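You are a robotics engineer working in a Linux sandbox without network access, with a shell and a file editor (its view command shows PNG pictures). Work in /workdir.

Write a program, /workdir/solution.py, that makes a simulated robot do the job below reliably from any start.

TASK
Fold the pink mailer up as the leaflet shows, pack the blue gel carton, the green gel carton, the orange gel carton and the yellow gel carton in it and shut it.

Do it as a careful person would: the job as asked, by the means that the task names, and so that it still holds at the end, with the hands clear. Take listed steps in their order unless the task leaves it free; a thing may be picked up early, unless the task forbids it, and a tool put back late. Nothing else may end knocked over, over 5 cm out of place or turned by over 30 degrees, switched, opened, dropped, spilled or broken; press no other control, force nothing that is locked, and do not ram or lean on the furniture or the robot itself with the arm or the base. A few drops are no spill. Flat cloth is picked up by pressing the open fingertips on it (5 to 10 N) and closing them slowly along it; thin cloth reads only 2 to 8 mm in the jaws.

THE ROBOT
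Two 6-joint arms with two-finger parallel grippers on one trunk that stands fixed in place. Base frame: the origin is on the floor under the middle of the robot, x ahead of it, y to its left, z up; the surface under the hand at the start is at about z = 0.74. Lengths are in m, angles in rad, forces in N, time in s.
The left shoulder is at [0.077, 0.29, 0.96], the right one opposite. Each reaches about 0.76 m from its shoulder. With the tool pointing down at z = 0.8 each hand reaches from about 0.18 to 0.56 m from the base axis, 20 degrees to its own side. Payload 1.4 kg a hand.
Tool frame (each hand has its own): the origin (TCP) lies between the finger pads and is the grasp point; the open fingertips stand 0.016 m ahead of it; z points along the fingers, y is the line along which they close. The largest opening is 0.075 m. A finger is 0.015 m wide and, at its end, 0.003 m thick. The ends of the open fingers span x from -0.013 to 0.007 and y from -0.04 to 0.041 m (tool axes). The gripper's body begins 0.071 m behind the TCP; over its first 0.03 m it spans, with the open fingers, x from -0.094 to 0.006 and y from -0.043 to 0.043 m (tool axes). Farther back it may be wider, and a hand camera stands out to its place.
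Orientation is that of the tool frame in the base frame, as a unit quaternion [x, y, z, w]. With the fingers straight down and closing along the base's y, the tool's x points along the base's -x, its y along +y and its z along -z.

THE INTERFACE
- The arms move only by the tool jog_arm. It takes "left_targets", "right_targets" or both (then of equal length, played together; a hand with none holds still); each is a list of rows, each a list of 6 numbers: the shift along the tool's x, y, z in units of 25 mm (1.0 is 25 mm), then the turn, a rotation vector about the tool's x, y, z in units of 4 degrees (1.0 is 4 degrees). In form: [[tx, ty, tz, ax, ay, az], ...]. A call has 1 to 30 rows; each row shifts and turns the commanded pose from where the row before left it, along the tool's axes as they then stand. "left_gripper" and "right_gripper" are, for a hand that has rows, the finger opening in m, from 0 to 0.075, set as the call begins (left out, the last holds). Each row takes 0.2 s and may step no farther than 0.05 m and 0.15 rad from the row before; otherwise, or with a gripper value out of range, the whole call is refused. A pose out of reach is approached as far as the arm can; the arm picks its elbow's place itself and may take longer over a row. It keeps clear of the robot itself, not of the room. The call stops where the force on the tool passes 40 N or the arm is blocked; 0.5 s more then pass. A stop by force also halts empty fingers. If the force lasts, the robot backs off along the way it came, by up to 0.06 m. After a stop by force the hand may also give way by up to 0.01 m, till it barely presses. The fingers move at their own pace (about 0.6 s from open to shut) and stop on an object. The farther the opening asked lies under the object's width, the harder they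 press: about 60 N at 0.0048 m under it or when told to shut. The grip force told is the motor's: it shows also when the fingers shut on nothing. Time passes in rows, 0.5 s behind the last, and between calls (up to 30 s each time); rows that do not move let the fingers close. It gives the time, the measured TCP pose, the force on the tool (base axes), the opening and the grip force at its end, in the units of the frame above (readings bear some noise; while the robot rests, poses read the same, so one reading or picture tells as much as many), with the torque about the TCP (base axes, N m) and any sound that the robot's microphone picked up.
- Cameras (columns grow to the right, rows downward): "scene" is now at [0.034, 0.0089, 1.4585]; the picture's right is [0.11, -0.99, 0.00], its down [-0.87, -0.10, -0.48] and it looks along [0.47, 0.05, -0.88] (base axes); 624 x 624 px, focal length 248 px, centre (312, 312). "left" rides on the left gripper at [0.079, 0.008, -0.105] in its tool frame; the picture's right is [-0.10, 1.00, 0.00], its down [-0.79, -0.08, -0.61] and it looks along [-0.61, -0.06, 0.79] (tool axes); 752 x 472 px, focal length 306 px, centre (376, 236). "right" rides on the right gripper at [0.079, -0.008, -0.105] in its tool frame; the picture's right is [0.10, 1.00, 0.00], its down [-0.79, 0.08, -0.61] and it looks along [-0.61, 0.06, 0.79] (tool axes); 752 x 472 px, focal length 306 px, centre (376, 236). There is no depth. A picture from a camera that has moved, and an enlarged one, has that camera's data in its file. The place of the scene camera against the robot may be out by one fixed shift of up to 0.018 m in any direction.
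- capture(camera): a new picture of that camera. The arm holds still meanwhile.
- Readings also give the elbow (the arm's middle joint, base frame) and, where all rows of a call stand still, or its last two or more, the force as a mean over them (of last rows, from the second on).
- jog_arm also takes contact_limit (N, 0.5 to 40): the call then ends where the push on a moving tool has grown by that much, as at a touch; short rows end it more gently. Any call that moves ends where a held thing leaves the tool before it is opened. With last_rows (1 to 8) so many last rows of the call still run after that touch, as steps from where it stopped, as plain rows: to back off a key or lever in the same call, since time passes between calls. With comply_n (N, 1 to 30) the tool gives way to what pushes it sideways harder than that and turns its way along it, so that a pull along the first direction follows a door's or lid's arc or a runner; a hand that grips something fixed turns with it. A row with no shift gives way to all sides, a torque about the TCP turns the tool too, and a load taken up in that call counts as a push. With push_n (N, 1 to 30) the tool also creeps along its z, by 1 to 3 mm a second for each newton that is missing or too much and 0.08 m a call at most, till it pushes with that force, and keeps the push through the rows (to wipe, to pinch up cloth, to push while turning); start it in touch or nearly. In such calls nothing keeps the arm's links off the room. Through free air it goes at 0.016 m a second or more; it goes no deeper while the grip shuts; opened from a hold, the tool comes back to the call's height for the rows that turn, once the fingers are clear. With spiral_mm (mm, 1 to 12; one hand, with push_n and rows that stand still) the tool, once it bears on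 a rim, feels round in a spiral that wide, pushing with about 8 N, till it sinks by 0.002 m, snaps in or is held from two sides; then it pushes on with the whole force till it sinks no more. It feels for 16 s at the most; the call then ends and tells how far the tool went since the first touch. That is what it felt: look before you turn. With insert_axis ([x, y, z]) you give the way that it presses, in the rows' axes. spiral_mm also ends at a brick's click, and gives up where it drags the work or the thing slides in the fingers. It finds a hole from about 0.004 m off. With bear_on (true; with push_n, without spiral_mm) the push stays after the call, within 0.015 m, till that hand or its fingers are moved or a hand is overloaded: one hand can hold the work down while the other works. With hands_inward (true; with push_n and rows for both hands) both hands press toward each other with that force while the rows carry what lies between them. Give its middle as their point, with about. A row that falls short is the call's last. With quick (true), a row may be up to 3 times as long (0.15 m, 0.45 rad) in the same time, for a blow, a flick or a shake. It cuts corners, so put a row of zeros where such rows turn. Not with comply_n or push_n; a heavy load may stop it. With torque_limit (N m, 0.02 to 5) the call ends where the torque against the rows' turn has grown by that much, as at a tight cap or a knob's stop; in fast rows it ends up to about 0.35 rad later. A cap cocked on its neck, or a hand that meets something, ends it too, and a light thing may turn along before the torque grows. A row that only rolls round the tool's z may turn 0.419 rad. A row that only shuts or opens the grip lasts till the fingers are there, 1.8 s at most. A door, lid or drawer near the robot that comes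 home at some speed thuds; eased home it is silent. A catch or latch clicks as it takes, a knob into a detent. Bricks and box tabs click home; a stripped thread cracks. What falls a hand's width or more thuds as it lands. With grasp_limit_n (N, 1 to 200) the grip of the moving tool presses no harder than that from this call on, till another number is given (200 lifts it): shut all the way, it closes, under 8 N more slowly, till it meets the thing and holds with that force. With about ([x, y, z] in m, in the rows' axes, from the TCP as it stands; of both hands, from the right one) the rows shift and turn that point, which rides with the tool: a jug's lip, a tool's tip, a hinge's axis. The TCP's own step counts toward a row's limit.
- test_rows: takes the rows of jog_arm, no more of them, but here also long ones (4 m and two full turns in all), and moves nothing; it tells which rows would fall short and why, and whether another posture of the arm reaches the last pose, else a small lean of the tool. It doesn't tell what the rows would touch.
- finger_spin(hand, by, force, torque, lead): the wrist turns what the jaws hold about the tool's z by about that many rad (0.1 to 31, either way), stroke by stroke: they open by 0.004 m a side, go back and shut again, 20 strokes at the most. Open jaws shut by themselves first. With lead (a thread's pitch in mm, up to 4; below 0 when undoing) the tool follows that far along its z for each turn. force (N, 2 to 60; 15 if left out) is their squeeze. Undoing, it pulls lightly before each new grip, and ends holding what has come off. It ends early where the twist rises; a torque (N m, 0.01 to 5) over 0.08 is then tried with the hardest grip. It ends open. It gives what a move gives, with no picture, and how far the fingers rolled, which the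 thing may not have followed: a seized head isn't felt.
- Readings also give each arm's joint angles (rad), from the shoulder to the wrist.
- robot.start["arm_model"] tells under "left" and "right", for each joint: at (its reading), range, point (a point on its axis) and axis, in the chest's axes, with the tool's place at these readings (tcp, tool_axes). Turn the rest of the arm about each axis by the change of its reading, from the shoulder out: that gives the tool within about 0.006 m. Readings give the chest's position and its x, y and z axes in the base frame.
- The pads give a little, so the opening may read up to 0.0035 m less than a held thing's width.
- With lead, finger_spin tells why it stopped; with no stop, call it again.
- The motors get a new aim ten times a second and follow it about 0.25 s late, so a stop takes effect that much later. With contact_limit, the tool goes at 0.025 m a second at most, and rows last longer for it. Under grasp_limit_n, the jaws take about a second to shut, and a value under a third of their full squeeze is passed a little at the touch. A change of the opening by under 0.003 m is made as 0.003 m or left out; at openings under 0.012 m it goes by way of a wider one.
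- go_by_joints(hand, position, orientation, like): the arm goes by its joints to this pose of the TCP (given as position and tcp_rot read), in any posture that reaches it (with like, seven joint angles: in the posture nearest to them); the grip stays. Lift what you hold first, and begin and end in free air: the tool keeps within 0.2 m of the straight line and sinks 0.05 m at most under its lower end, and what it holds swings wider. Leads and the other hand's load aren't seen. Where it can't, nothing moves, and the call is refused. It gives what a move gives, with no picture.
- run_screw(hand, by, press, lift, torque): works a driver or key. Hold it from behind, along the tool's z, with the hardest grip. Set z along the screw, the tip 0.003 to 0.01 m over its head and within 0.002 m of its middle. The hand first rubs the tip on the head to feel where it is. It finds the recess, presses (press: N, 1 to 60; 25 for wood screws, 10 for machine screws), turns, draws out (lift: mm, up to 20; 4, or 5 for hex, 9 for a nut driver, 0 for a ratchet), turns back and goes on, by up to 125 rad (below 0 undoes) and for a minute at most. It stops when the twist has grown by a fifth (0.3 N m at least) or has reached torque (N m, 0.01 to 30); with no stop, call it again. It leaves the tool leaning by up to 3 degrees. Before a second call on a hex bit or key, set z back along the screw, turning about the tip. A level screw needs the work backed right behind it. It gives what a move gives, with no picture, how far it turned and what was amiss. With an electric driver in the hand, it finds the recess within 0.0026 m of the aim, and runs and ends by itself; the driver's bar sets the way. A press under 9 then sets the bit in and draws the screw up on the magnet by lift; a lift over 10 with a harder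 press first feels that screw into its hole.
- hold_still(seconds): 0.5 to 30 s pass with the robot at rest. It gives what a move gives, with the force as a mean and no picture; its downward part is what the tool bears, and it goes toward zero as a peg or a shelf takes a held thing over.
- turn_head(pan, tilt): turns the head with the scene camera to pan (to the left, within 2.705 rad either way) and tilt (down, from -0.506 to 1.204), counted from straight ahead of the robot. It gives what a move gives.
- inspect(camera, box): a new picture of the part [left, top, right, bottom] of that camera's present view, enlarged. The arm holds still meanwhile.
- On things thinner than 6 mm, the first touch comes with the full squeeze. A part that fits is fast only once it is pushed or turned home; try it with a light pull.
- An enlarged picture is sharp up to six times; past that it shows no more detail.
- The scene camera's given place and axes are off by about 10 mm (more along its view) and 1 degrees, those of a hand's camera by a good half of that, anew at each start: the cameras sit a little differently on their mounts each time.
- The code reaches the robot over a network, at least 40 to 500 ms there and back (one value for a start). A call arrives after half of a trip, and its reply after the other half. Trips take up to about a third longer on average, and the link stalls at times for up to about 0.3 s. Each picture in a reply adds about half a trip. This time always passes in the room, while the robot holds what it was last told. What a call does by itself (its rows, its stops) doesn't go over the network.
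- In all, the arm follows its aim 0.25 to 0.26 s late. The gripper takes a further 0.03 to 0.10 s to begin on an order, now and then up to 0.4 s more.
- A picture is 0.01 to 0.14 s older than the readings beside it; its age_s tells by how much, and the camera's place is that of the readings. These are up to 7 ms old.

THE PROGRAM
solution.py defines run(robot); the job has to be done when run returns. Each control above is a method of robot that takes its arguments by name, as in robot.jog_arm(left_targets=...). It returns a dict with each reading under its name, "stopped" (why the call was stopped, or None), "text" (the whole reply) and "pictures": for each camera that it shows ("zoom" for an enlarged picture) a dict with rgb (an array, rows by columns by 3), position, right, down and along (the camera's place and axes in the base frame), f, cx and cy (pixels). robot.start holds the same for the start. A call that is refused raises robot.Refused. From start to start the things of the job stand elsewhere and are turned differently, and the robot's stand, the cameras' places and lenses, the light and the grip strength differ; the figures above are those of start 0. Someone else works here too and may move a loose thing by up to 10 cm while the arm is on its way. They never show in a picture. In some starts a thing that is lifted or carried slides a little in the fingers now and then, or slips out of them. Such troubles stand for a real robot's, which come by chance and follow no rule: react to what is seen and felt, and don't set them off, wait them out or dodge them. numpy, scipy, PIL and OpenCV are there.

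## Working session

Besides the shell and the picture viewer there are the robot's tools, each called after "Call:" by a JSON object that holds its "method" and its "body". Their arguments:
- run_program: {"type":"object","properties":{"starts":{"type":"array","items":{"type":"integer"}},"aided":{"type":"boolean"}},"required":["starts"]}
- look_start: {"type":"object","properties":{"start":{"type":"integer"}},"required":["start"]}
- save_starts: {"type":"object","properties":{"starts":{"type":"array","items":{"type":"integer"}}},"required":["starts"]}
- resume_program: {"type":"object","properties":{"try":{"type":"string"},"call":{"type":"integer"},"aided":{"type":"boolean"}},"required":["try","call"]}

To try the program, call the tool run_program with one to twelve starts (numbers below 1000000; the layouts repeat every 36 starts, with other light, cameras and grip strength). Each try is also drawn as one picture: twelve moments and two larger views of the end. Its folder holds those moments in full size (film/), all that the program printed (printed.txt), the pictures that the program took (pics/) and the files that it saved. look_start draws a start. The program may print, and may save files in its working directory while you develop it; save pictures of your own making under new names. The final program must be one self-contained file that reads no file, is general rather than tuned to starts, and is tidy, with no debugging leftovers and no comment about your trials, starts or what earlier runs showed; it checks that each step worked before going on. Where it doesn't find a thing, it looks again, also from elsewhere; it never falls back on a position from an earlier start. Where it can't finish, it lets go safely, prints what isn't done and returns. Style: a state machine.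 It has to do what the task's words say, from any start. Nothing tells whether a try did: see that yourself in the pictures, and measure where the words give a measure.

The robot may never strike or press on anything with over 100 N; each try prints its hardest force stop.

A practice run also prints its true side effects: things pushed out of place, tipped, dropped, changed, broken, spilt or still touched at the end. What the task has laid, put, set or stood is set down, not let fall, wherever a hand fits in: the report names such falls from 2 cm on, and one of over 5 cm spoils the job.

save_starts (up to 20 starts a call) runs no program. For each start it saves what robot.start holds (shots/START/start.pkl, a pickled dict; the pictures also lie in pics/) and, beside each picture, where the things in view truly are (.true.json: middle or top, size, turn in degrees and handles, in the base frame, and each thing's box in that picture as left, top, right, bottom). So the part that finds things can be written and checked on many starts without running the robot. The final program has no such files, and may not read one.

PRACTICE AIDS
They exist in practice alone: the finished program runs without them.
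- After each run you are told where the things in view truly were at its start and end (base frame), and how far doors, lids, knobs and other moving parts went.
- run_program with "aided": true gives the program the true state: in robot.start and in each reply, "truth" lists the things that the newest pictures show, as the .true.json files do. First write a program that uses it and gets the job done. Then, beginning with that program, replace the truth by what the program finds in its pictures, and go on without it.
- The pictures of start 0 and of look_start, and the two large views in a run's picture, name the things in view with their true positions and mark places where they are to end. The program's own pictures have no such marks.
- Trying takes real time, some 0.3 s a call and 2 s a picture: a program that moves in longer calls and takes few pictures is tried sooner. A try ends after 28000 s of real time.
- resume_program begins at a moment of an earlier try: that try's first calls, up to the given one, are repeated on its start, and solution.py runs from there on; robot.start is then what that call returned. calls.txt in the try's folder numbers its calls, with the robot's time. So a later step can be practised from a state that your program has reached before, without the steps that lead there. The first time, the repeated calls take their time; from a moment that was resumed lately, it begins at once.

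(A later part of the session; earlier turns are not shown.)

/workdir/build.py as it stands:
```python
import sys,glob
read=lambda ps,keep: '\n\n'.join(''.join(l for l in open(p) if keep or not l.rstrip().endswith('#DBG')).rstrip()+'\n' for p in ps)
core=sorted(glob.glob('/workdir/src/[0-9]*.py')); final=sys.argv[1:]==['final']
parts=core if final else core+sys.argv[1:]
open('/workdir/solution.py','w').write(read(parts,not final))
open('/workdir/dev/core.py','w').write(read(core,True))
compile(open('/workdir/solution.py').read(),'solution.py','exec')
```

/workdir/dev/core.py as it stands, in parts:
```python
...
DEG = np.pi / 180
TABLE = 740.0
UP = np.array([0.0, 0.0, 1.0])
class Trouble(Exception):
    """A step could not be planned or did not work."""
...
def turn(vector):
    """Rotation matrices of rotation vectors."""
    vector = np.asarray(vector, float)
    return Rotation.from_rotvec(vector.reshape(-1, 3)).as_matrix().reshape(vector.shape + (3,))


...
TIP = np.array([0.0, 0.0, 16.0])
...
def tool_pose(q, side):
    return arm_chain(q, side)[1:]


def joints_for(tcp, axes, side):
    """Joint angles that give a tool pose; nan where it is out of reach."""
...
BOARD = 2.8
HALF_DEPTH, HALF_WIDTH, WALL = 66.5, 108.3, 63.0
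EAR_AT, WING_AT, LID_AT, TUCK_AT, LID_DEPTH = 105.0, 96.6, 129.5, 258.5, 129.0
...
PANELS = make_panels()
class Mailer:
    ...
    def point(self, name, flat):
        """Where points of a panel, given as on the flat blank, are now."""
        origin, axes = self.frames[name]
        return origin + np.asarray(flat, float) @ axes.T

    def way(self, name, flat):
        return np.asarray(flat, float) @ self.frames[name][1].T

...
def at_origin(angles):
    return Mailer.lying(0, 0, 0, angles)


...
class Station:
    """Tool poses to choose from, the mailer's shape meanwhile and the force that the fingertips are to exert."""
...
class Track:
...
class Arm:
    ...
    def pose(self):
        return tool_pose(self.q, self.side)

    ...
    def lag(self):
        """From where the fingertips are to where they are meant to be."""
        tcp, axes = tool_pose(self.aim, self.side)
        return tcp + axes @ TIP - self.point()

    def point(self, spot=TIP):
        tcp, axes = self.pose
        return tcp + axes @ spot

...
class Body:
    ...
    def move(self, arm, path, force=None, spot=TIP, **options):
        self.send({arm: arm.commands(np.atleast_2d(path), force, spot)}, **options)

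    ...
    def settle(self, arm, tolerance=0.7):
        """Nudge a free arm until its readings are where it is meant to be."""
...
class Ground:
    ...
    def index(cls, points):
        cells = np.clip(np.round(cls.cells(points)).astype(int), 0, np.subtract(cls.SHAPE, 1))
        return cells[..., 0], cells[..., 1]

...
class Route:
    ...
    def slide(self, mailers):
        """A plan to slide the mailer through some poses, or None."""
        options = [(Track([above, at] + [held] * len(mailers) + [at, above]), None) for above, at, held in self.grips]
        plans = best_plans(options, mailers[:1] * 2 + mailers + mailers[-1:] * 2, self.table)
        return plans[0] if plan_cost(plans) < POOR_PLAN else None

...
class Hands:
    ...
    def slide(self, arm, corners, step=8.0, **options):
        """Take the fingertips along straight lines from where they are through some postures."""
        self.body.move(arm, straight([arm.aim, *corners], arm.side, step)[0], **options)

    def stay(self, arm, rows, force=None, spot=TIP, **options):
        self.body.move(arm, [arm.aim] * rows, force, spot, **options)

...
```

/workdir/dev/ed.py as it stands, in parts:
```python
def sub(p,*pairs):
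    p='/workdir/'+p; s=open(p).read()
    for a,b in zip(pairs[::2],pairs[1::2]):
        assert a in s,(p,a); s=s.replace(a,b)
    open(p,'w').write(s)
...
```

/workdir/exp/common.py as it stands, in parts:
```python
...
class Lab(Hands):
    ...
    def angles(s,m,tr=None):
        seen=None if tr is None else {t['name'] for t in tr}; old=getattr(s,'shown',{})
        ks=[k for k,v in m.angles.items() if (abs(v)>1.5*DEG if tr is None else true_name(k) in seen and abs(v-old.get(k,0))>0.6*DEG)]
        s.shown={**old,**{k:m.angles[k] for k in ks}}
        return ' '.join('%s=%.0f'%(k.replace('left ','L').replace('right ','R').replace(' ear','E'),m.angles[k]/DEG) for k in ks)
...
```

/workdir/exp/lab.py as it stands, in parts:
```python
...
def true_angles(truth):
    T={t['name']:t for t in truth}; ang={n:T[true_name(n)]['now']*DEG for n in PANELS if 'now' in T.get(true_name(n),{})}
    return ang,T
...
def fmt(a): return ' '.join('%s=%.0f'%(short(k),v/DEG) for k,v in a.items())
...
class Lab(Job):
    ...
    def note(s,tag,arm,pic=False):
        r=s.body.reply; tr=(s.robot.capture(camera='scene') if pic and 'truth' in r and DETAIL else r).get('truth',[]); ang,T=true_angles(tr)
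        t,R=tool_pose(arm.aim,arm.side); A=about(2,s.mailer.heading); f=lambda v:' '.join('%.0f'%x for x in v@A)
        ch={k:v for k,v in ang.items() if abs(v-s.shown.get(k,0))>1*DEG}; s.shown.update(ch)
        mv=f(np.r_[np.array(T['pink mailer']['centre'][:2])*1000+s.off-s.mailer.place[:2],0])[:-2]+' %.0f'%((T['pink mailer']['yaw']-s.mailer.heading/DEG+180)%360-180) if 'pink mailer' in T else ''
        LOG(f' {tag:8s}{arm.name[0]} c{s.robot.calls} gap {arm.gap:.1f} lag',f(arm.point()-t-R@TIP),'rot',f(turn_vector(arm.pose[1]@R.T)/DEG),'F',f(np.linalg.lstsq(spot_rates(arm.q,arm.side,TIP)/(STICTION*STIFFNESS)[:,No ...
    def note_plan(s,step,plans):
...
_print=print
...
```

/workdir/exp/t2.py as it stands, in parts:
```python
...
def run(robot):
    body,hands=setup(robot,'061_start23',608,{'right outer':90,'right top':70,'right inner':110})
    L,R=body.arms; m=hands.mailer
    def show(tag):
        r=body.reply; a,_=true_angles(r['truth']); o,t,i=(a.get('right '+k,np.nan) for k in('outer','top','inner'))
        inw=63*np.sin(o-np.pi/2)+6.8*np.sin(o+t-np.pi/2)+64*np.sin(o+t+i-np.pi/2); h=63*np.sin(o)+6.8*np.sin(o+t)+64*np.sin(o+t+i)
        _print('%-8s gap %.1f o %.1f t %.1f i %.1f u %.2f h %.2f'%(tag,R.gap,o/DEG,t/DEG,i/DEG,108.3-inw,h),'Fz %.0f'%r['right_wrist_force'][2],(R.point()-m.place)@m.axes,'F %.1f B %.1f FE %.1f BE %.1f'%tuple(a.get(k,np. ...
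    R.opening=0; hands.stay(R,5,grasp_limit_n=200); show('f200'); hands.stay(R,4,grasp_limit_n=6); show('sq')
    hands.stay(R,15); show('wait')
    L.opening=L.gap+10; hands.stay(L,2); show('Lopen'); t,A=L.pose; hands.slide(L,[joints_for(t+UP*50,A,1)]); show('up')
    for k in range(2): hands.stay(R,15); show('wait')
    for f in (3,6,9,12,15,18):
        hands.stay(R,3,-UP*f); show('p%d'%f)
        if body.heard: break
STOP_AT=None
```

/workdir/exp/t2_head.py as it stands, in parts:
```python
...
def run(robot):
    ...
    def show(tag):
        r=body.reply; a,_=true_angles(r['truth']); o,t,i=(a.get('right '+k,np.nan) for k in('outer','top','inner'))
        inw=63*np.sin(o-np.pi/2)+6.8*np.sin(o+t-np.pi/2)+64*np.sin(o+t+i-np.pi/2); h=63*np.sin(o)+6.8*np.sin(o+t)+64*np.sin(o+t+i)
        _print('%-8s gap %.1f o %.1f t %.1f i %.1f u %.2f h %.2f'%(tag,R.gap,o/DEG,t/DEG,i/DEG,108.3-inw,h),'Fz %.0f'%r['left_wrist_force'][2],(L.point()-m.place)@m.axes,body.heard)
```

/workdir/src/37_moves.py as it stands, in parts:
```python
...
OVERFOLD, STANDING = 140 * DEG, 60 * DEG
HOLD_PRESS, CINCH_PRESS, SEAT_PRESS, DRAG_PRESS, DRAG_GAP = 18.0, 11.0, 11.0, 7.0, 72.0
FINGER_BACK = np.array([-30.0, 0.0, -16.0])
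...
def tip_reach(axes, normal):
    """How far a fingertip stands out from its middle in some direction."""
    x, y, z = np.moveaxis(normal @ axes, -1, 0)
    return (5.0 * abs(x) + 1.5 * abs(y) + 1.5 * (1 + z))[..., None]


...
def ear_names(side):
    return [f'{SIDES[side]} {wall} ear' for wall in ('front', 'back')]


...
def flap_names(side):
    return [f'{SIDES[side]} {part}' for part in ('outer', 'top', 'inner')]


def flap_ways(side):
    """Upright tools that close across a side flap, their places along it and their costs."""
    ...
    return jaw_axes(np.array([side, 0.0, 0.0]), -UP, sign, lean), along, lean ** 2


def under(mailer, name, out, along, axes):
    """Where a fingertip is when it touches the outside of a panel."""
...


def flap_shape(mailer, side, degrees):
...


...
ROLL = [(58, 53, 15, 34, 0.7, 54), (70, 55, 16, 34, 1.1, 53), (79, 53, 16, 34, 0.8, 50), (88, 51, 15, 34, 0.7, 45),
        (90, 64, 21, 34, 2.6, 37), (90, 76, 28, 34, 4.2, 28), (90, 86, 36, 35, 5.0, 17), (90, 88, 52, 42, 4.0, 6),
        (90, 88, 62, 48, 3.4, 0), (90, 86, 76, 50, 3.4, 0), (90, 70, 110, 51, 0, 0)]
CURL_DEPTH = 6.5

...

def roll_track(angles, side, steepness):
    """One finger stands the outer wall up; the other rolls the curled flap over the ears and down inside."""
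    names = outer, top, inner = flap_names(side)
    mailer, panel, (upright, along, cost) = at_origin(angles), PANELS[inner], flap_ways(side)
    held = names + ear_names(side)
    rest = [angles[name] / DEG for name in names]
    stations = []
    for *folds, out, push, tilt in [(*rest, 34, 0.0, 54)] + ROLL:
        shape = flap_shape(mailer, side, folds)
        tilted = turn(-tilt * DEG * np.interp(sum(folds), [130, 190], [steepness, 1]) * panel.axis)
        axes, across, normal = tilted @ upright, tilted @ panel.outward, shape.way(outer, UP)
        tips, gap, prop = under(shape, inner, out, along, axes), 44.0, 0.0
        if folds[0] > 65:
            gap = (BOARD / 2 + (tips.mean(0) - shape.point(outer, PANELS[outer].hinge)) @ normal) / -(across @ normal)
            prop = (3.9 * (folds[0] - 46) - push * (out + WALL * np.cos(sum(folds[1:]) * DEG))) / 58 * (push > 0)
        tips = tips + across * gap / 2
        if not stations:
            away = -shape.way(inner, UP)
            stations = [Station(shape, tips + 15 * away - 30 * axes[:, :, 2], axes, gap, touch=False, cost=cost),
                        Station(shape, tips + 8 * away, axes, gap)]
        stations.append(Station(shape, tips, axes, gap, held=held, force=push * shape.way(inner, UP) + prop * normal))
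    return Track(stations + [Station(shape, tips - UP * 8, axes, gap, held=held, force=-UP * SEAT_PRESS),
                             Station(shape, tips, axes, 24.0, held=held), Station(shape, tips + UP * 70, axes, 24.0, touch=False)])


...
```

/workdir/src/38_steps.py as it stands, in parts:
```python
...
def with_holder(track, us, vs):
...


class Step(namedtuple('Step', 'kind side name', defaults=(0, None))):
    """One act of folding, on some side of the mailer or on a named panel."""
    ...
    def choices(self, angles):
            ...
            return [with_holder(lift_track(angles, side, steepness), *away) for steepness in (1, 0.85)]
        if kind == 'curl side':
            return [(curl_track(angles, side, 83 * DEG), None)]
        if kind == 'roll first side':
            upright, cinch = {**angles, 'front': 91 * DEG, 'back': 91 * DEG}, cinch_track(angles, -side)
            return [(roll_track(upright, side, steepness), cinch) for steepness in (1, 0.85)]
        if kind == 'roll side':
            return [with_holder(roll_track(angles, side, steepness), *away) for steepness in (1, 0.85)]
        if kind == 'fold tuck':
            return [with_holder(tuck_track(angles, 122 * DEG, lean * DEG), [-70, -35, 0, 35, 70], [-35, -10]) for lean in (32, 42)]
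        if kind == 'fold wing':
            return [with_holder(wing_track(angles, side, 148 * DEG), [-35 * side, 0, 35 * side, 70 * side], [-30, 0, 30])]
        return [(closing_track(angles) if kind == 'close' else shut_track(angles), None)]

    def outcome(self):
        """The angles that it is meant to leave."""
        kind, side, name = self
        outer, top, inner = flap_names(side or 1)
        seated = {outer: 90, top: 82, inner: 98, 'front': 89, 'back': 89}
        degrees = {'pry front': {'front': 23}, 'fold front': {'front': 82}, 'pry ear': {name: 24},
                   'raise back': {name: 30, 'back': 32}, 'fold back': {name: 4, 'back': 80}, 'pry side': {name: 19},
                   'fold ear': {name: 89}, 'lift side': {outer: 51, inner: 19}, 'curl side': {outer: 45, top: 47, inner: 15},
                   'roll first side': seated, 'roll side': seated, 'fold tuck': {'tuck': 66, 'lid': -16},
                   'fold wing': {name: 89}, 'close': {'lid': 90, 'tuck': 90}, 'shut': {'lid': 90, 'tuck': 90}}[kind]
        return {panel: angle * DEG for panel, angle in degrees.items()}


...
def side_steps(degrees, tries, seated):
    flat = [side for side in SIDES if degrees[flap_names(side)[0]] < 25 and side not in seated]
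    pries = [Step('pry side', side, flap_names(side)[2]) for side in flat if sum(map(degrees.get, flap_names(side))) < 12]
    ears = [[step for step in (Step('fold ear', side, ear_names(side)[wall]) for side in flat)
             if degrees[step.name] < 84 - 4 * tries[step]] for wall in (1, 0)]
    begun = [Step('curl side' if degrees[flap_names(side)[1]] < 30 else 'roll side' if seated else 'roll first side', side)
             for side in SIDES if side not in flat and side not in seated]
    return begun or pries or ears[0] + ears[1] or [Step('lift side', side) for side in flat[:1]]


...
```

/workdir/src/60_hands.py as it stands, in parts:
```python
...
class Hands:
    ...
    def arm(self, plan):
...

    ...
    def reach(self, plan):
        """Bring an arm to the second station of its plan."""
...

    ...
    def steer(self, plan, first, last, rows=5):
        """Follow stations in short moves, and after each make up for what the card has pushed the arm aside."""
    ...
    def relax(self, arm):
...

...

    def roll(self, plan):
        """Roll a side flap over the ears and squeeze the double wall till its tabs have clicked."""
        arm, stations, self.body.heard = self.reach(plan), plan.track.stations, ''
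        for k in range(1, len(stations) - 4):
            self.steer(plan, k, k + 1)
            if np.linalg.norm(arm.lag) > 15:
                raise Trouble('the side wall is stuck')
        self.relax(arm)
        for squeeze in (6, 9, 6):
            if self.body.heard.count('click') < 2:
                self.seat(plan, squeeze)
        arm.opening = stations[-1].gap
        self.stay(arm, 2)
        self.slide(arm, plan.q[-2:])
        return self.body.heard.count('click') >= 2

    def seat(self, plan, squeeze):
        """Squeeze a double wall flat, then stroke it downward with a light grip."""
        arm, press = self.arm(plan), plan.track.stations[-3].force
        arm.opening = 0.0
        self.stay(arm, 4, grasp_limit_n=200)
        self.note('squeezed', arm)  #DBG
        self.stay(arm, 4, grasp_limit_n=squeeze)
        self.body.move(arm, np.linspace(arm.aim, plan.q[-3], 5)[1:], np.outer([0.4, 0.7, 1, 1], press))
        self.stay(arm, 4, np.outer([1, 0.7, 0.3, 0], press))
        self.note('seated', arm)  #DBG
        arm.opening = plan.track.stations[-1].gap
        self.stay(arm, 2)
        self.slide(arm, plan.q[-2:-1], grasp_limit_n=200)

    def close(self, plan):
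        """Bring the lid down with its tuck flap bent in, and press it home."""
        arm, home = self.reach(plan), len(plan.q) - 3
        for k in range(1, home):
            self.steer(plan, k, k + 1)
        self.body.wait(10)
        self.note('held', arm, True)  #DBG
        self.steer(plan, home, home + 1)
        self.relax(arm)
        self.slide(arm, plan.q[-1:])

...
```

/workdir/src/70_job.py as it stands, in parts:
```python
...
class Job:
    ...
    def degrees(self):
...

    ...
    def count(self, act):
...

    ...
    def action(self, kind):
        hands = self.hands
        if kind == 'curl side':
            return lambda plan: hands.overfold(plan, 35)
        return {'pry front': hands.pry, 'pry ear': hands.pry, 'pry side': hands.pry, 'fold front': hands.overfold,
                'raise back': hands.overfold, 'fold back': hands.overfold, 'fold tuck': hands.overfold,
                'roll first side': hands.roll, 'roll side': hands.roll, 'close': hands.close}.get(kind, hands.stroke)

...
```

```bash
cd /workdir
grep -n -A32 "== roll first" runs/061_start23/notes.txt | head -40 | cut -c1-170
```

```text
189:== roll first side (right) RL 0.3 t1160
190-   tip [165.8 -30.   66.3] z [-7.8  2.8 -5.7] x [-2.2 -9.6 -1.6]
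191-   tip [-61.1   0.8  60.8] z [ 6.4  0.2 -7.7] x [ 7.7 -0.1  6.4]
192-   check 274 4
193- touch   l c618 gap 72.2 lag 1 -0 4 rot -0 -1 0 F 2 1 -2 | LBE=92 Lw=1 | mv -1 6 2
194- hold    l c619 gap 71.6 lag 1 0 3 rot 0 -0 0 F 2 0 -9 | F=79 LFE=92 | mv -1 6 2
195- cinch   l c620 gap 62.1 lag 1 1 3 rot 0 -1 0 F 1 -0 -9 | F=82 B=74 LBE=94 | mv -1 6 2
196- cinch   l c621 gap 53.4 lag 1 -1 3 rot -1 -1 0 F 1 -0 -9 | F=84 B=79 LFE=93 | mv -1 6 2
197- cinch   l c622 gap 44.7 lag 1 -0 3 rot -1 -1 0 F 1 -0 -10 | F=87 B=83 | mv -1 6 2
198- cinch   l c623 gap 36.0 lag 1 -1 3 rot -0 -1 0 F 1 -0 -9 | F=90 B=86 LBE=96 | mv -1 6 2
199- cinch   l c624 gap 28.1 lag 1 -2 4 rot -1 -1 1 F 1 1 -10 | F=92 B=87 RFE=88 LFE=94 LBE=95 | mv -0 6 2
200- at 2    r c631 gap 43.5 lag -0 -2 -2 rot -1 0 -0 F -2 1 -1 |  | mv -0 6 2
201- at 3    r c633 gap 43.5 lag -0 0 0 rot -0 -0 -0 F -1 1 -1 | Ro=58 Ri=19 | mv -0 6 2
202- at 4    r c635 gap 43.5 lag -2 0 4 rot 0 1 0 F -4 1 -4 | Ro=74 | mv -0 6 2
203- at 5    r c636 gap 46.4 lag -5 1 8 rot 1 2 1 F -2 1 -4 | RFE=90 Ro=86 | mv -0 6 2
204- at 6    r c637 gap 46.7 lag 3 1 -2 rot -0 -1 -1 F -2 0 -3 |  | mv -0 6 2
205- at 7    r c638 gap 49.6 lag 5 -1 -8 rot -0 -1 -0 F -1 -1 -3 | Rt=67 Ri=27 | mv -0 6 2
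206- at 8    r c639 gap 49.6 lag 6 -0 -4 rot -0 -1 -0 F -1 -0 -5 | Ro=88 Rt=75 Ri=32 | mv -0 6 2
207- at 9    r c640 gap 44.7 lag 2 -2 -1 rot -0 -0 0 F -0 -0 -4 | Rt=81 Ri=38 | mv -0 6 2
208- at 10   r c641 gap 40.9 lag 0 -2 4 rot -0 0 -0 F -1 0 -4 | RBE=90 Rt=90 Ri=42 | mv -0 6 2
209- at 11   r c642 gap 38.3 lag -1 0 2 rot 0 0 0 F -1 0 -2 | Ro=89 Rt=98 Ri=46 | mv -0 6 2
210- at 12   r c643 gap 32.5 lag -2 2 4 rot 0 0 0 F -1 1 -8 | Ri=55 | mv -1 6 2
211- at 13   r c646 gap 16.8 lag -5 2 6 rot 0 1 -0 F -1 2 -8 | Ro=90 Rt=76 Ri=93 LFE=95 | mv -1 6 2
212- squeezedr c649 gap 8.7 lag -1 2 6 rot 0 1 0 F -0 1 -3 | Rt=69 Ri=111 | mv -2 6 2
213- seated  r c652 gap 8.7 lag -2 2 13 rot 0 1 0 F -1 2 -11 |  | mv -2 6 2
214- squeezedr c655 gap 8.4 lag -2 4 6 rot 0 1 0 F 0 -0 -0 | LBE=96 | mv -3 6 2
215- seated  r c658 gap 9.0 lag -2 3 10 rot 0 1 0 F -1 1 -9 | Rt=70 Ri=110 | mv -3 6 2
216- squeezedr c661 gap 8.4 lag -2 2 2 rot 0 1 0 F 0 -0 2 |  | mv -3 6 2
217- seated  r c664 gap 9.3 lag -1 2 -3 rot 0 1 0 F 0 -0 -0 |  | mv -3 6 2
218-## c675 roll first side (right) RL 0.3 -> F=83 B=81 Ro=51 Rt=53 Ri=63 | (380,62,-1) moved 3 fit [-4.9 -0.8 -1.9] 329/26
219:== roll first side (right) RL 0.2 t1260
220-   tip [128.2 -30.   52.2] z [-7.5  2.8 -6.1] x [-2.1 -9.6 -1.7]
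221-   tip [-61.1   0.9  57.9] z [ 6.4  0.1 -7.7] x [ 7.7 -0.1  6.4]
222-   check 288 4
223- touch   l c685 gap 60.9 lag 1 2 3 rot 1 -0 -0 F -0 0 0 | F=85 LFE=91 Lw=1 | mv -1 5 2
224- hold    l c686 gap 60.6 lag -0 2 1 rot 1 -0 0 F 0 -0 -8 | LFE=92 LBE=92 | mv -1 5 2
225- cinch   l c687 gap 56.0 lag 1 1 2 rot 1 -1 -0 F 0 -1 -8 | F=88 B=84 LFE=94 LBE=93 | mv -1 5 2
226- cinch   l c688 gap 50.5 lag 2 1 2 rot 1 -1 -0 F 0 -1 -9 | F=90 B=87 | mv -1 5 2
227- cinch   l c689 gap 45.8 lag 1 1 2 rot 1 -1 -0 F 0 -1 -9 | F=91 B=89 | mv -1 5 2
228- cinch   l c690 gap 40.9 lag 0 -0 2 rot 0 -0 0 F 1 -1 -9 | B=91 LBE=91 | mv -1 5 2
```

```bash
cd /workdir && python3 - <<'E'
head=open('exp/t2_head.py').read()
open('exp/t2.py','w').write(head.replace("r['left_wrist_force']","r['right_wrist_force']").replace("(L.point()-m.place)@m.axes","(R.point()-m.place)@m.axes,r['right_finger_force']")+'''    R.opening=0; hands.stay(R,5,grasp_limit_n=200); show('f200')
    t,A=R.pose; hi,lo=joints_for(t+UP*6,A,-1),joints_for(t-UP*11,A,-1)
    for g in (11.5,10.7,10.0,9.3,8.6):
        R.opening=15; hands.stay(R,2); hands.slide(R,[hi]); hands.stay(R,2); show('up')
        R.opening=g; body.move(R,np.linspace(hi,lo,7)[1:],-UP*np.linspace(3,8,6)[:,None]); show('g%.1f'%g)
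        if body.heard: break
STOP_AT=None
''')
E
python3 build.py exp/lab.py exp/t2.py
```

```text
(no output)
```

Call:
{"method": "resume_program", "body": {"try": "061_start23", "call": 646, "aided": true}}

```text
start 23: the program ran to its end; ended at 1237 s after 22 calls; force stops 0; side effects: box right side is still touched; box right inner is still touched; box left front ear is still touched; box left back ear is still touched; picture: runs/069_start23/film.png
truly, at the start (base frame, m): pink mailer middle [0.314, 0.207, 0.741], turned -37.0 degrees; blue gel carton middle [0.581, 0.038, 0.766], turned -164.0 degrees; pink mailer inside top [0.317, 0.21, 0.743], turned -37.0 degrees; green gel carton middle [0.596, -0.031, 0.766], turned -169.0 degrees; orange gel carton middle [0.611, -0.099, 0.766], turned -166.0 degrees; yellow gel carton middle [0.627, -0.167, 0.766], turned -170.0 degrees; pink mailer back wall middle [0.373, 0.285, 0.741], turned to -0.0 degrees (shut 90.0, open 0.0); pink mailer front wall middle [0.256, 0.128, 0.741], turned to 0.0 degrees (shut 90.0, open 0.0); pink mailer left outer wall middle [0.203, 0.291, 0.741], turned to 0.0 degrees (shut 90.0, open 0.0); pink mailer right outer wall middle [0.426, 0.122, 0.741], turned to 0.0 degrees (shut 90.0, open 0.0); pink mailer left back ear middle [0.265, 0.365, 0.741], turned to 0.0 degrees (shut 90.0, open 0.0); pink mailer right back ear middle [0.48, 0.203, 0.741], turned to 0.0 degrees (shut 90.0, open 0.0); pink mailer left wall top middle [0.175, 0.312, 0.741], turned to 0.0 degrees (shut 90.0, open 0.0); pink mailer lid middle [0.431, 0.362, 0.741], turned to 0.0 degrees (shut 90.0, open 0.0); pink mailer right wall top middle [0.454, 0.101, 0.741],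 turned to 0.0 degrees (shut 90.0, open 0.0); pink mailer right front ear middle [0.364, 0.048, 0.741], turned to -0.0 degrees (shut 90.0, open 0.0)
truly, at the end (base frame, m): pink mailer middle [0.371, 0.071, 0.741], turned -89.0 degrees; pink mailer inside top [0.375, 0.071, 0.743], turned -89.0 degrees; green gel carton middle [0.596, -0.031, 0.766], turned -169.0 degrees; orange gel carton middle [0.611, -0.099, 0.766], turned -166.0 degrees; yellow gel carton middle [0.627, -0.167, 0.766], turned -170.0 degrees; pink mailer right front ear middle [0.338, -0.035, 0.771], turned to 89.6 degrees (shut 90.0, open 0.0); pink mailer right outer wall middle [0.374, -0.038, 0.773], turned to 90.0 degrees (shut 90.0, open 0.0); pink mailer right inner wall middle [0.374, -0.031, 0.776], turned to 109.5 degrees (shut 90.0, open 0.0); pink mailer right wall top middle [0.374, -0.034, 0.806], turned to 70.6 degrees (shut 90.0, open 0.0); pink mailer left front ear middle [0.333, 0.175, 0.771], turned to 90.0 degrees (shut 90.0, open 0.0); pink mailer left back ear middle [0.407, 0.176, 0.773], turned to 90.7 degrees (shut 90.0, open 0.0); pink mailer left outer wall middle [0.368, 0.211, 0.742], turned to 0.6 degrees (shut 90.0, open 0.0); pink mailer front wall middle [0.305, 0.069, 0.773], turned to 91.2 degrees (shut 90.0, open 0.0); pink mailer back wall middle [0.439, 0.072, 0.773], turned to 87.6 degrees (shut 90.0, open 0.0); pink mailer left lid wing middle [0.44, 0.193, 0.871], turned to 1.1 degrees (shut 90.0, open 0.0); pink mailer lid middle [0.443, 0.072, 0.869], turned to -0.2 degrees (shut 90.0, open 0.0)
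truly, parts that move: pink mailer back wall turns from 90 (shut) to 0 (open) degrees: -0 at the start, -0 to 87.8 on the way, 87.6 at the end; pink mailer front wall turns from 90 (shut) to 0 (open) degrees: 0 at the start, 0 to 91.4 on the way, 91.2 at the end; pink mailer left outer wall turns from 90 (shut) to 0 (open) degrees: 0 at the start, 0 to 0.7 on the way, 0.6 at the end; pink mailer right outer wall turns from 90 (shut) to 0 (open) degrees: 0 at the start, 0 to 90.1 on the way, 90 at the end; pink mailer left back ear turns from 90 (shut) to 0 (open) degrees: 0 at the start, 0 to 95.8 on the way, 90.7 at the end; pink mailer right back ear turns from 90 (shut) to 0 (open) degrees: 0 at the start, 0 to 0 on the way, 0 at the end; pink mailer left wall top turns from 90 (shut) to 0 (open) degrees: 0 at the start, 0 to 0 on the way, 0 at the end; pink mailer lid turns from 90 (shut) to 0 (open) degrees: 0 at the start, -0.7 to 0 on the way, -0.2 at the end
f200     gap 8.4 o 90.0 t 69.3 i 110.8 u 102.05 h 1.40 Fz 8 [104.1 -33.3  19.6] 51.2 
up       gap 14.5 o 89.5 t 71.5 i 102.3 u 94.95 h 1.65 Fz 1 [103.4 -31.7  20.3] 0.7 
g11.5    gap 13.3 o 89.6 t 70.8 i 104.0 u 96.09 h 1.58 Fz 21 [104.3 -32.2  14.8] 12.0 
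up       gap 16.2 o 89.6 t 70.6 i 104.2 u 96.10 h 1.61 Fz -3 [104.4 -32.3  11.6] 0.6 
g10.7    gap 11.6 o 89.8 t 69.6 i 108.3 u 99.59 h 1.44 Fz 12 [105.6 -33.3   1.1] 6.5 
up       gap 15.4 o 89.8 t 69.5 i 108.4 u 99.59 h 1.45 Fz -4 [107.1 -33.1  11.4] 0.3 
g10.0    gap 10.7 o 89.9 t 69.3 i 109.5 u 100.60 h 1.43 Fz 14 [106.3 -33.5   1.5] 8.0 
up       gap 15.4 o 89.9 t 69.2 i 109.5 u 100.49 h 1.44 Fz -3 [108.5 -33.8  10. ] 1.1 
g9.3     gap 9.6 o 90.0 t 69.4 i 110.4 u 101.71 h 1.39 Fz 13 [108.3 -34.2   1.1] 1.7 
up       gap 15.7 o 89.9 t 69.3 i 108.6 u 99.60 h 1.46 Fz -3 [108.6 -32.7  11.1] 0.6 
g8.6     gap 8.4 o 90.0 t 70.6 i 109.5 u 102.00 h 1.26 Fz 12 [108.3 -33.5   8.6] 51.0
```

```bash
cd /workdir && python3 - <<'E'
head=open('exp/t2_head.py').read()
open('exp/t2.py','w').write(head+'''    def st():
        r=body.reply; a,_=true_angles(r['truth']); o,t,i=(a.get('right '+k,np.nan) for k in('outer','top','inner'))
        return 108.3-(63*np.sin(o-np.pi/2)+6.8*np.sin(o+t-np.pi/2)+64*np.sin(o+t+i-np.pi/2)),63*np.sin(o)+6.8*np.sin(o+t)+64*np.sin(o+t+i),r['right_wrist_force'][2],(R.point()-m.place)[2],r['right_finger_force']
    R.opening=0; hands.stay(R,5,grasp_limit_n=200); R.opening=18; hands.stay(R,5); R.command=R.reading; R.aim=R.q
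    t,A=R.pose; t=t+UP*(24-st()[3])
    for S in (3,10,4.5,14,8,6):
        R.opening=18; hands.stay(R,2,grasp_limit_n=200); hands.slide(R,[joints_for(t,A,-1)]); body.settle(R)
        R.opening=0; hands.stay(R,4); hands.stay(R,4,grasp_limit_n=S); line='S%s g%.1f f%.1f u%.2f h%.2f z%.0f:'%(S,R.gap,st()[4],*st()[:2],st()[3])
        for k in range(1,9):
            body.move(R,[joints_for(t-UP*1.5*k,A,-1)]*2,-UP*min(k*(1+S/4),26)); u,h,F,z,f=st(); line+=' F%.0f z%.0f h%.2f,'%(F,z,h)
            if h<0.95 or z<7 or body.heard: break
        _print(line,'g%.1f u%.2f f%.1f'%(R.gap,u,f),body.heard)
        if body.heard: break
        if h<1.3: body.move(R,[joints_for(t+UP*3,A,-1)]*4,UP*S*2)
STOP_AT=None
''')
E
python3 build.py exp/lab.py exp/t2.py
```

```text
(no output)
```

Call:
{"method": "resume_program", "body": {"try": "061_start23", "call": 646, "aided": true}}

```text
start 23: the program ran to its end; ended at 1290 s after 68 calls; force stops 0; side effects: box right side is still touched; box right inner is still touched; box left front ear is still touched; box left back ear is still touched; picture: runs/070_start23/film.png
truly, at the start (base frame, m): pink mailer middle [0.314, 0.207, 0.741], turned -37.0 degrees; blue gel carton middle [0.581, 0.038, 0.766], turned -164.0 degrees; pink mailer inside top [0.317, 0.21, 0.743], turned -37.0 degrees; green gel carton middle [0.596, -0.031, 0.766], turned -169.0 degrees; orange gel carton middle [0.611, -0.099, 0.766], turned -166.0 degrees; yellow gel carton middle [0.627, -0.167, 0.766], turned -170.0 degrees; pink mailer back wall middle [0.373, 0.285, 0.741], turned to -0.0 degrees (shut 90.0, open 0.0); pink mailer front wall middle [0.256, 0.128, 0.741], turned to 0.0 degrees (shut 90.0, open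 0.0); pink mailer left outer wall middle [0.203, 0.291, 0.741], turned to 0.0 degrees (shut 90.0, open 0.0); pink mailer right outer wall middle [0.426, 0.122, 0.741], turned to 0.0 degrees (shut 90.0, open 0.0); pink mailer left back ear middle [0.265, 0.365, 0.741], turned to 0.0 degrees (shut 90.0, open 0.0); pink mailer right back ear middle [0.48, 0.203, 0.741], turned to 0.0 degrees (shut 90.0, open 0.0); pink mailer left wall top middle [0.175, 0.312, 0.741], turned to 0.0 degrees (shut 90.0, open 0.0); pink mailer lid middle [0.431, 0.362, 0.741], turned to 0.0 degrees (shut 90.0, open 0.0); pink mailer right wall top middle [0.454, 0.101, 0.741], turned to 0.0 degrees (shut 90.0, open 0.0); pink mailer right front ear middle [0.364, 0.048, 0.741], turned to -0.0 degrees (shut 90.0, open 0.0)
truly, at the end (base frame, m): pink mailer middle [0.376, 0.073, 0.742], turned -86.0 degrees; pink mailer inside top [0.38, 0.073, 0.744], turned -86.0 degrees; green gel carton middle [0.596, -0.031, 0.766], turned -169.0 degrees; orange gel carton middle [0.611, -0.099, 0.766], turned -166.0 degrees; yellow gel carton middle [0.627, -0.167, 0.766], turned -170.0 degrees; pink mailer right front ear middle [0.347, -0.034, 0.773], turned to 89.6 degrees (shut 90.0, open 0.0); pink mailer right inner wall middle [0.383, -0.029, 0.777], turned to 103.4 degrees (shut 90.0, open 0.0); pink mailer right outer wall middle [0.383, -0.035, 0.775], turned to 89.8 degrees (shut 90.0, open 0.0); pink mailer right wall top middle [0.383, -0.032, 0.807], turned to 76.9 degrees (shut 90.0, open 0.0); pink mailer left front ear middle [0.334, 0.176, 0.771], turned to 89.0 degrees (shut 90.0, open 0.0); pink mailer left back ear middle [0.407, 0.178, 0.773], turned to 94.9 degrees (shut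 90.0, open 0.0); pink mailer front wall middle [0.311, 0.069, 0.774], turned to 91.2 degrees (shut 90.0, open 0.0); pink mailer left outer wall middle [0.368, 0.212, 0.742], turned to 0.8 degrees (shut 90.0, open 0.0); pink mailer back wall middle [0.444, 0.077, 0.774], turned to 88.3 degrees (shut 90.0, open 0.0); pink mailer left lid wing middle [0.439, 0.199, 0.871], turned to 1.1 degrees (shut 90.0, open 0.0); pink mailer lid middle [0.446, 0.078, 0.87], turned to -0.2 degrees (shut 90.0, open 0.0)
truly, parts that move: pink mailer back wall turns from 90 (shut) to 0 (open) degrees: -0 at the start, -0 to 88.3 on the way, 88.3 at the end; pink mailer front wall turns from 90 (shut) to 0 (open) degrees: 0 at the start, 0 to 91.4 on the way, 91.2 at the end; pink mailer left outer wall turns from 90 (shut) to 0 (open) degrees: 0 at the start, 0 to 6.1 on the way, 0.8 at the end; pink mailer right outer wall turns from 90 (shut) to 0 (open) degrees: 0 at the start, 0 to 90.1 on the way, 89.8 at the end; pink mailer left back ear turns from 90 (shut) to 0 (open) degrees: 0 at the start, 0 to 97.5 on the way, 94.9 at the end; pink mailer right back ear turns from 90 (shut) to 0 (open) degrees: 0 at the start, 0 to 0 on the way, 0 at the end; pink mailer left wall top turns from 90 (shut) to 0 (open) degrees: 0 at the start, 0 to 0 on the way, 0 at the end; pink mailer lid turns from 90 (shut) to 0 (open) degrees: 0 at the start, -0.7 to 0 on the way, -0.2 at the end
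S3 g9.3 f6.3 u101.96 h1.45 z24: F10 z23 h1.41, F9 z17 h1.37, F9 z11 h1.36, F9 z7 h1.35, F9 z2 h1.33, g9.3 u102.02 f4.8 
S10 g9.0 f12.8 u102.02 h1.33 z23: F13 z22 h1.33, F18 z22 h1.31, F15 z13 h1.28, F17 z6 h1.27, g9.6 u102.00 f10.6 
S4.5 g9.3 f5.5 u101.98 h1.20 z23: F9 z21 h1.09, F10 z17 h0.84, g9.3 u101.98 f6.1 
S14 g9.0 f18.0 u101.94 h0.70 z23: F15 z23 h0.69, g9.0 u101.93 f17.9 
S8 g9.3 f10.8 u101.95 h0.75 z22: F11 z21 h0.73, g9.3 u101.94 f10.5 
S6 g9.3 f8.3 u102.03 h0.61 z24: F11 z23 h0.58, g9.3 u101.91 f8.0
```

```bash
cd /workdir && python3 - <<'E'
s=open('exp/t2.py').read()
head=s[:s.index("    for S in (3,10")]
open('exp/t2_head.py','w').write(head)
open('exp/t2.py','w').write(head+'''    for S,tilt in ((8,5),(12,7),(6,4)):
        R.opening=18; hands.stay(R,2,grasp_limit_n=200); hands.slide(R,[joints_for(t,A,-1)]); body.settle(R)
        R.opening=0; hands.stay(R,4); hands.stay(R,4,grasp_limit_n=S); line='S%s g%.1f f%.1f u%.2f h%.2f z%.0f:'%(S,R.gap,st()[4],*st()[:2],st()[3])
        top=t+A@TIP+UP*40; ax=m.axes@PANELS['right inner'].axis
        for k in range(1,11):
            T=turn(-ax*tilt*DEG*min(k/6,1))
            body.move(R,[joints_for(top+T@(t-top)-UP*1.0*k,T@A,-1)]*2,-UP*min(k*(1+S/4),2+1.3*S)); u,h,F,z,f=st(); line+=' F%.0f z%.0f g%.1f u%.2f h%.2f,'%(F,z,R.gap,u,h)
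            if z<7 or body.heard: break
        _print(line,body.heard)
        if body.heard: break
STOP_AT=None
''')
E
python3 build.py exp/lab.py exp/t2.py
```

```text
(no output)
```

Call:
{"method": "resume_program", "body": {"try": "061_start23", "call": 646, "aided": true}}

```text
start 23: the program ran to its end; ended at 1244 s after 29 calls; force stops 0; side effects: box right side is still touched; box right inner is still touched; box left front ear is still touched; box left back ear is still touched; picture: runs/071_start23/film.png
truly, at the start (base frame, m): pink mailer middle [0.314, 0.207, 0.741], turned -37.0 degrees; blue gel carton middle [0.581, 0.038, 0.766], turned -164.0 degrees; pink mailer inside top [0.317, 0.21, 0.743], turned -37.0 degrees; green gel carton middle [0.596, -0.031, 0.766], turned -169.0 degrees; orange gel carton middle [0.611, -0.099, 0.766], turned -166.0 degrees; yellow gel carton middle [0.627, -0.167, 0.766], turned -170.0 degrees; pink mailer back wall middle [0.373, 0.285, 0.741], turned to -0.0 degrees (shut 90.0, open 0.0); pink mailer front wall middle [0.256, 0.128, 0.741], turned to 0.0 degrees (shut 90.0, open 0.0); pink mailer left outer wall middle [0.203, 0.291, 0.741], turned to 0.0 degrees (shut 90.0, open 0.0); pink mailer right outer wall middle [0.426, 0.122, 0.741], turned to 0.0 degrees (shut 90.0, open 0.0); pink mailer left back ear middle [0.265, 0.365, 0.741], turned to 0.0 degrees (shut 90.0, open 0.0); pink mailer right back ear middle [0.48, 0.203, 0.741], turned to 0.0 degrees (shut 90.0, open 0.0); pink mailer left wall top middle [0.175, 0.312, 0.741], turned to 0.0 degrees (shut 90.0, open 0.0); pink mailer lid middle [0.431, 0.362, 0.741], turned to 0.0 degrees (shut 90.0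, open 0.0); pink mailer right wall top middle [0.454, 0.101, 0.741], turned to 0.0 degrees (shut 90.0, open 0.0); pink mailer right front ear middle [0.364, 0.048, 0.741], turned to -0.0 degrees (shut 90.0, open 0.0)
truly, at the end (base frame, m): pink mailer middle [0.371, 0.073, 0.741], turned -89.0 degrees; pink mailer inside top [0.375, 0.073, 0.743], turned -89.0 degrees; green gel carton middle [0.596, -0.031, 0.766], turned -169.0 degrees; orange gel carton middle [0.611, -0.099, 0.766], turned -166.0 degrees; yellow gel carton middle [0.627, -0.167, 0.766], turned -170.0 degrees; pink mailer right front ear middle [0.338, -0.033, 0.771], turned to 89.6 degrees (shut 90.0, open 0.0); pink mailer right inner wall middle [0.374, -0.029, 0.775], turned to 100.2 degrees (shut 90.0, open 0.0); pink mailer right outer wall middle [0.374, -0.035, 0.773], turned to 89.7 degrees (shut 90.0, open 0.0); pink mailer right wall top middle [0.374, -0.032, 0.805], turned to 80.1 degrees (shut 90.0, open 0.0); pink mailer left front ear middle [0.333, 0.175, 0.771], turned to 95.0 degrees (shut 90.0, open 0.0); pink mailer left back ear middle [0.407, 0.176, 0.773], turned to 95.5 degrees (shut 90.0, open 0.0); pink mailer front wall middle [0.306, 0.072, 0.773], turned to 91.2 degrees (shut 90.0, open 0.0); pink mailer left outer wall middle [0.368, 0.213, 0.742], turned to 0.1 degrees (shut 90.0, open 0.0); pink mailer back wall middle [0.439, 0.075, 0.773], turned to 87.3 degrees (shut 90.0, open 0.0); pink mailer left lid wing middle [0.441, 0.195, 0.871], turned to 1.1 degrees (shut 90.0, open 0.0); pink mailer lid middle [0.444, 0.075, 0.869], turned to -0.2 degrees (shut 90.0, open 0.0)
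truly, parts that move: pink mailer back wall turns from 90 (shut) to 0 (open) degrees: -0 at the start, -0 to 87.8 on the way, 87.3 at the end; pink mailer front wall turns from 90 (shut) to 0 (open) degrees: 0 at the start, 0 to 91.3 on the way, 91.2 at the end; pink mailer left outer wall turns from 90 (shut) to 0 (open) degrees: 0 at the start, 0 to 0.1 on the way, 0.1 at the end; pink mailer right outer wall turns from 90 (shut) to 0 (open) degrees: 0 at the start, 0 to 90.1 on the way, 89.7 at the end; pink mailer left back ear turns from 90 (shut) to 0 (open) degrees: 0 at the start, 0 to 95.5 on the way, 95.5 at the end; pink mailer right back ear turns from 90 (shut) to 0 (open) degrees: 0 at the start, 0 to 0 on the way, 0 at the end; pink mailer left wall top turns from 90 (shut) to 0 (open) degrees: 0 at the start, 0 to 0 on the way, 0 at the end; pink mailer lid turns from 90 (shut) to 0 (open) degrees: 0 at the start, -0.7 to 0 on the way, -0.2 at the end
S8 g9.0 f10.8 u101.85 h1.46 z24: F8 z24 g9.0 u101.95 h1.44, F13 z23 g9.0 u101.94 h1.40, F14 z21 g9.3 u102.03 h1.34, F15 z17 g9.6 u102.01 h1.29, F14 z15 g9.9 u102.00 h1.28, F15 z14 g9.9 u101.88 h1.25, F17 z10 g10.4 u101.30 h1.19, F15 z3 g10.4 u101.62 h0.29, 
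S12 g9.3 f12.8 u101.94 h0.23 z21: F9 z21 g9.3 u101.94 h0.23, F14 z20 g9.3 u101.94 h0.20, F18 z20 g9.6 u101.94 h0.20, click, click
```

```bash
cd /workdir
grep -n -A22 "== roll first" runs/061_start23/notes.txt | sed -n 41,62p | cut -c1-150
```

```text
235- at 7    r c704 gap 47.3 lag -12 5 13 rot 2 2 1 F -3 3 -11 | Ro=87 Rt=80 Ri=62 | mv -1 5 2
236-!! Trouble in fold_sides: the side wall is stuck
237-## c714 roll first side (right) RL 0.2 -> F=83 B=81 Ro=51 Rt=54 Ri=62 | (381,62,-1) moved 1 fit [-5.3 -0.8 -2. ] 327/49
238:== roll first side (right) RL 0.2 t1319
239-   tip [128.  -30.   52.4] z [-7.5  2.8 -6.1] x [-2.1 -9.6 -1.7]
240-   tip [-61.6   1.2  55. ] z [ 5.9  0.1 -8.1] x [ 8.1 -0.1  5.9]
241-   check 312 4
242- touch   l c724 gap 61.8 lag 2 -2 3 rot -0 -0 -0 F 1 1 -2 | F=84 Lw=1 | mv -1 5 2
243- hold    l c725 gap 61.5 lag 1 -2 2 rot -0 0 -0 F 2 1 -10 | LFE=91 LBE=93 | mv -1 5 2
244- cinch   l c726 gap 55.7 lag 2 -2 2 rot -0 -0 -0 F 1 1 -10 | F=87 B=84 LBE=94 | mv -1 5 2
245- cinch   l c727 gap 51.0 lag 1 -1 2 rot -0 -0 -0 F 1 1 -10 | F=89 B=86 | mv -1 5 2
246- cinch   l c728 gap 45.2 lag 1 -1 2 rot -0 -0 -0 F 1 2 -10 | F=91 B=87 | mv -1 5 2
247- cinch   l c729 gap 40.9 lag 0 -1 2 rot -1 -0 0 F 2 2 -10 | F=92 RFE=88 | mv -1 5 2
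248- cinch   l c730 gap 36.5 lag -0 -2 4 rot -1 -0 0 F 3 3 -11 | B=85 LBE=92 | mv -1 5 2
249- at 2    r c737 gap 43.8 lag 1 -1 -1 rot -0 -0 0 F -3 1 -2 |  | mv -1 5 2
250- at 3    r c739 gap 43.8 lag 0 -1 -1 rot -0 -0 -0 F 1 -0 0 |  | mv -1 5 2
251- at 4    r c741 gap 40.9 lag -2 -0 1 rot 0 0 0 F -2 0 -1 | Rt=56 | mv -1 5 2
252- at 5    r c742 gap 43.8 lag -4 1 5 rot 0 1 1 F -3 1 -4 | RBE=95 Ro=55 | mv -1 5 2
253- at 6    r c743 gap 43.8 lag -3 1 7 rot 0 2 0 F -5 1 -6 | RBE=122 Ro=64 Ri=61 | mv -1 5 2
254- at 7    r c744 gap 48.1 lag -6 2 17 rot 0 3 1 F -7 4 -15 | B=88 RBE=129 Ro=67 Rt=57 Ri=59 LBE=91 | mv -1 5 2
255-!! Trouble in fold_sides: the side wall is stuck
256-## c754 roll first side (right) RL 0.2 -> F=83 B=79 Ro=52 Rt=55 Ri=59 | (383,62,-2) moved 2 fit [-5.4 -1.1 -1.7] 335/38
```

```bash
cd /workdir && python3 - <<'E'
import sys; sys.path.insert(0,'dev')
from ed import sub,cut
s=open('src/37_moves.py').read()
a=s.index('def roll_track'); b=s.index('\n\n\n',a)
new='''def seat_stations(mailer, side):
    """The jaws go round a double wall, stroke it downward and go away."""
    names, (upright, along, cost) = flap_names(side), flap_ways(side)
    shape, held = flap_shape(mailer, side, (90, 70, 110)), names + ear_names(side)
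    foot = np.c_[np.full(len(along), side * EAR_AT), along, np.full(len(along), TABLE + BOARD)] + UP * tip_reach(upright, UP)
    spot = TIP + SEAT_LEVER * PANELS[names[2]].outward @ upright
    return [Station(shape, foot + UP * 10, upright, 3 * BOARD, held=held),
            Station(shape, foot + UP * 25, upright, 16.0, held=held),
            Station(shape, foot + UP * 6, upright, 3 * BOARD, held=held, force=-UP * SEAT_PRESS, spot=spot),
            Station(shape, foot + UP * 25, upright, 24.0, held=held),
            Station(shape, foot + UP * 85, upright, 24.0, touch=False, cost=cost)]


def seat_track(angles, side):
    stations = seat_stations(at_origin(angles), side)
    return Track(stations[:-3:-1] + stations)


def roll_track(angles, side, steepness):
    """One finger stands the outer wall up; the other rolls the curled flap over the ears and down inside."""
    names = outer, top, inner = flap_names(side)
    mailer, panel, (upright, along, _) = at_origin(angles), PANELS[inner], flap_ways(side)
    held, rest, stations = names + ear_names(side), np.array([angles[name] / DEG for name in names]), []
    for *folds, out, push, tilt in [(*rest, 34, 0.0, 54)] + ROLL:
        ahead = np.clip((rest[2] - 10 - (folds[2] if stations else 15)) / 20, 0, 1)
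        folds, out = np.maximum(folds, rest), out + ahead * (14 - out)
        shape = flap_shape(mailer, side, folds)
        tilted = turn(-tilt * DEG * np.interp(sum(folds), [130, 190], [steepness, 1]) * panel.axis)
        axes, across, normal = tilted @ upright, tilted @ panel.outward, shape.way(outer, UP)
        tips, gap, prop = under(shape, inner, out, along, axes), 44.0, 0.0
        if not stations:
            away, start = -shape.way(inner, UP), tips + across * gap / 2
            stations = [Station(shape, start + 15 * away - 30 * axes[:, :, 2], axes, gap, touch=False),
                        Station(shape, start + 8 * away, axes, gap)]
        if folds[0] > 65 or ahead > 0.5:
            gap = (BOARD / 2 + (tips.mean(0) - shape.point(outer, PANELS[outer].hinge)) @ normal) / -(across @ normal)
            prop = (3.9 * (folds[0] - 46) - push * (out + WALL * np.cos(sum(folds[1:]) * DEG))) / 58 * (push > 0)
        stations.append(Station(shape, tips + across * gap / 2, axes, gap, held=held, force=push * shape.way(inner, UP) + prop * normal))
    return Track(stations + seat_stations(mailer, side))'''
s=s[:a]+new+s[b:]
s=s.replace("(90, 86, 76, 50, 3.4, 0), (90, 70, 110, 51, 0, 0)]","(90, 86, 76, 50, 3.4, 0)]").replace("CURL_DEPTH = 6.5","CURL_DEPTH, SEAT_LEVER = 6.5, 30.0").replace("18.0, 11.0, 11.0, 7.0, 72.0","18.0, 11.0, 15.0, 7.0, 72.0")
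open('src/37_moves.py','w').write(s)
s=open('src/60_hands.py').read()
a=s.index('    def roll(self'); b=s.index('    def close(self')
new='''    def roll(self, plan):
        """Roll a side flap over the ears, squeeze the double wall flat and work it down till its tabs have clicked."""
        arm, stations, self.body.heard = self.reach(plan), plan.track.stations, ''
        for k in range(1, len(stations) - 5):
            self.steer(plan, k, k + 1)
            if np.linalg.norm(arm.lag) > 18:
                raise Trouble('the side wall is stuck')
        self.relax(arm)
        for squeeze in (9, 12, 7, 14, 10):
            if not self.clicked():
                self.seat(plan, squeeze)
        arm.opening = stations[-1].gap
        self.stay(arm, 2, grasp_limit_n=200)
        self.slide(arm, plan.q[-2:])
        return self.clicked()

    def clicked(self):
        return self.body.heard.count('click') >= 2

    def squeeze(self, arm, q):
        """Take the open jaws to a posture round a double wall and shut them hard."""
        arm.opening = max(arm.gap + 4, 16.0)
        self.stay(arm, 1, grasp_limit_n=200)
        self.slide(arm, [q])
        self.body.settle(arm, 1.5)
        arm.opening = 0.0
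        self.stay(arm, 4)
        self.note('squeezed', arm)  #DBG

    def seat(self, plan, squeeze):
        """Stroke a double wall downward with a light grip.

        Squeezed flat, the tabs stand on the outer lips of their slots. So the tool is canted till the jaws gape a little,
        which lets the foot of the inner wall come away from the ears.
        """
        arm, (deep, top, bottom) = self.arm(plan), plan.q[-5:-2]
        for _ in range(2):
            if arm.gap > 3 * BOARD + 2.5:
                self.squeeze(arm, deep)
        self.squeeze(arm, top)
        flat, lever, press = arm.gap, plan.track.stations[-3].spot[plan.ways[-3]] - TIP, 0.8 * squeeze
        cant, floor = 0.8, tool_pose(bottom, arm.side)[0][2]
        self.stay(arm, 3, grasp_limit_n=squeeze)
        for q in np.linspace(top, bottom, 13)[1:]:
            if self.clicked() or arm.pose[0][2] < floor:
                break
            self.body.move(arm, [q] * 2, -UP * press, TIP + lever * cant * 1.3 * squeeze / press)
            self.note('seat %.1f %.0f' % (cant, press), arm)  #DBG
            cant = np.clip(cant + 0.25 * (arm.gap < flat + 1.6) - 0.2 * (arm.gap > flat + 2.5), 0, 2.2)
            press = np.clip(press - np.clip(0.8 * arm.lag[2], -3, 3), 4, 24)
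        self.stay(arm, 1)

'''
s=s[:a]+new+s[b:]
open('src/60_hands.py','w').write(s)
sub('src/38_steps.py',"""        if kind == 'fold tuck':
""","""        if kind == 'seat side':
            return [with_holder(seat_track(angles, side), *away)]
        if kind == 'fold tuck':
""","""'roll first side': seated, 'roll side': seated,""","""'roll first side': seated, 'roll side': seated, 'seat side': seated,
                  """,
"""    begun = [Step('curl side' if degrees[flap_names(side)[1]] < 30 else 'roll side' if seated else 'roll first side', side)
             for side in SIDES if side not in flat and side not in seated]
""","""    begun = []
    for side in set(SIDES) - set(flat) - seated:
        outer, top, _ = map(degrees.get, flap_names(side))
        if outer < 80:
            begun.append(Step('curl side' if top < 30 else 'roll side' if seated else 'roll first side', side))
        elif not tries[Step('seat side', side)]:
            begun.append(Step('seat side', side))
""")
sub('src/70_job.py',"'roll side': hands.roll,","'roll side': hands.roll, 'seat side': hands.roll,\n               ")
sub('exp/lab.py',"""'|',fmt(ch),'| mv',mv)""","""'|',fmt(ch),'| mv',mv,s.tabs(ang) if tag[:4] in('seat','sque') else '')
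    def tabs(s,a):
        out=''
        for n in('left ','right '):
            o,t,i=(a.get(n+k,np.nan) for k in('outer','top','inner'))
            if o>1.3: out+=' u%.2f h%.2f'%(108.3-(63*np.sin(o-np.pi/2)+6.8*np.sin(o+t-np.pi/2)+64*np.sin(o+t+i-np.pi/2)),63*np.sin(o)+6.8*np.sin(o+t)+64*np.sin(o+t+i))
        return out""")
E
cat > exp/x.py <<'E'
RESUME=('061_start23',608); STOP_AT='fold_lid'
E
python3 build.py exp/lab.py exp/x.py; cat dev/n.sh
```

```text
#!/bin/bash
# short view of a run's notes: n.sh RUN
for f in /workdir/runs/$1*/notes.txt; do echo "--- $(basename $(dirname $f))"; grep -E '^(##|!!|   STOP|   SOUND)' $f | sed -E 's/ fit \[.*//; s/^## //; s/\((middle)\) //; s/left /L/; s/right /R/; s/ moved [0-4]( |$)/ /' | cut -c1-${2:-150}; done
```

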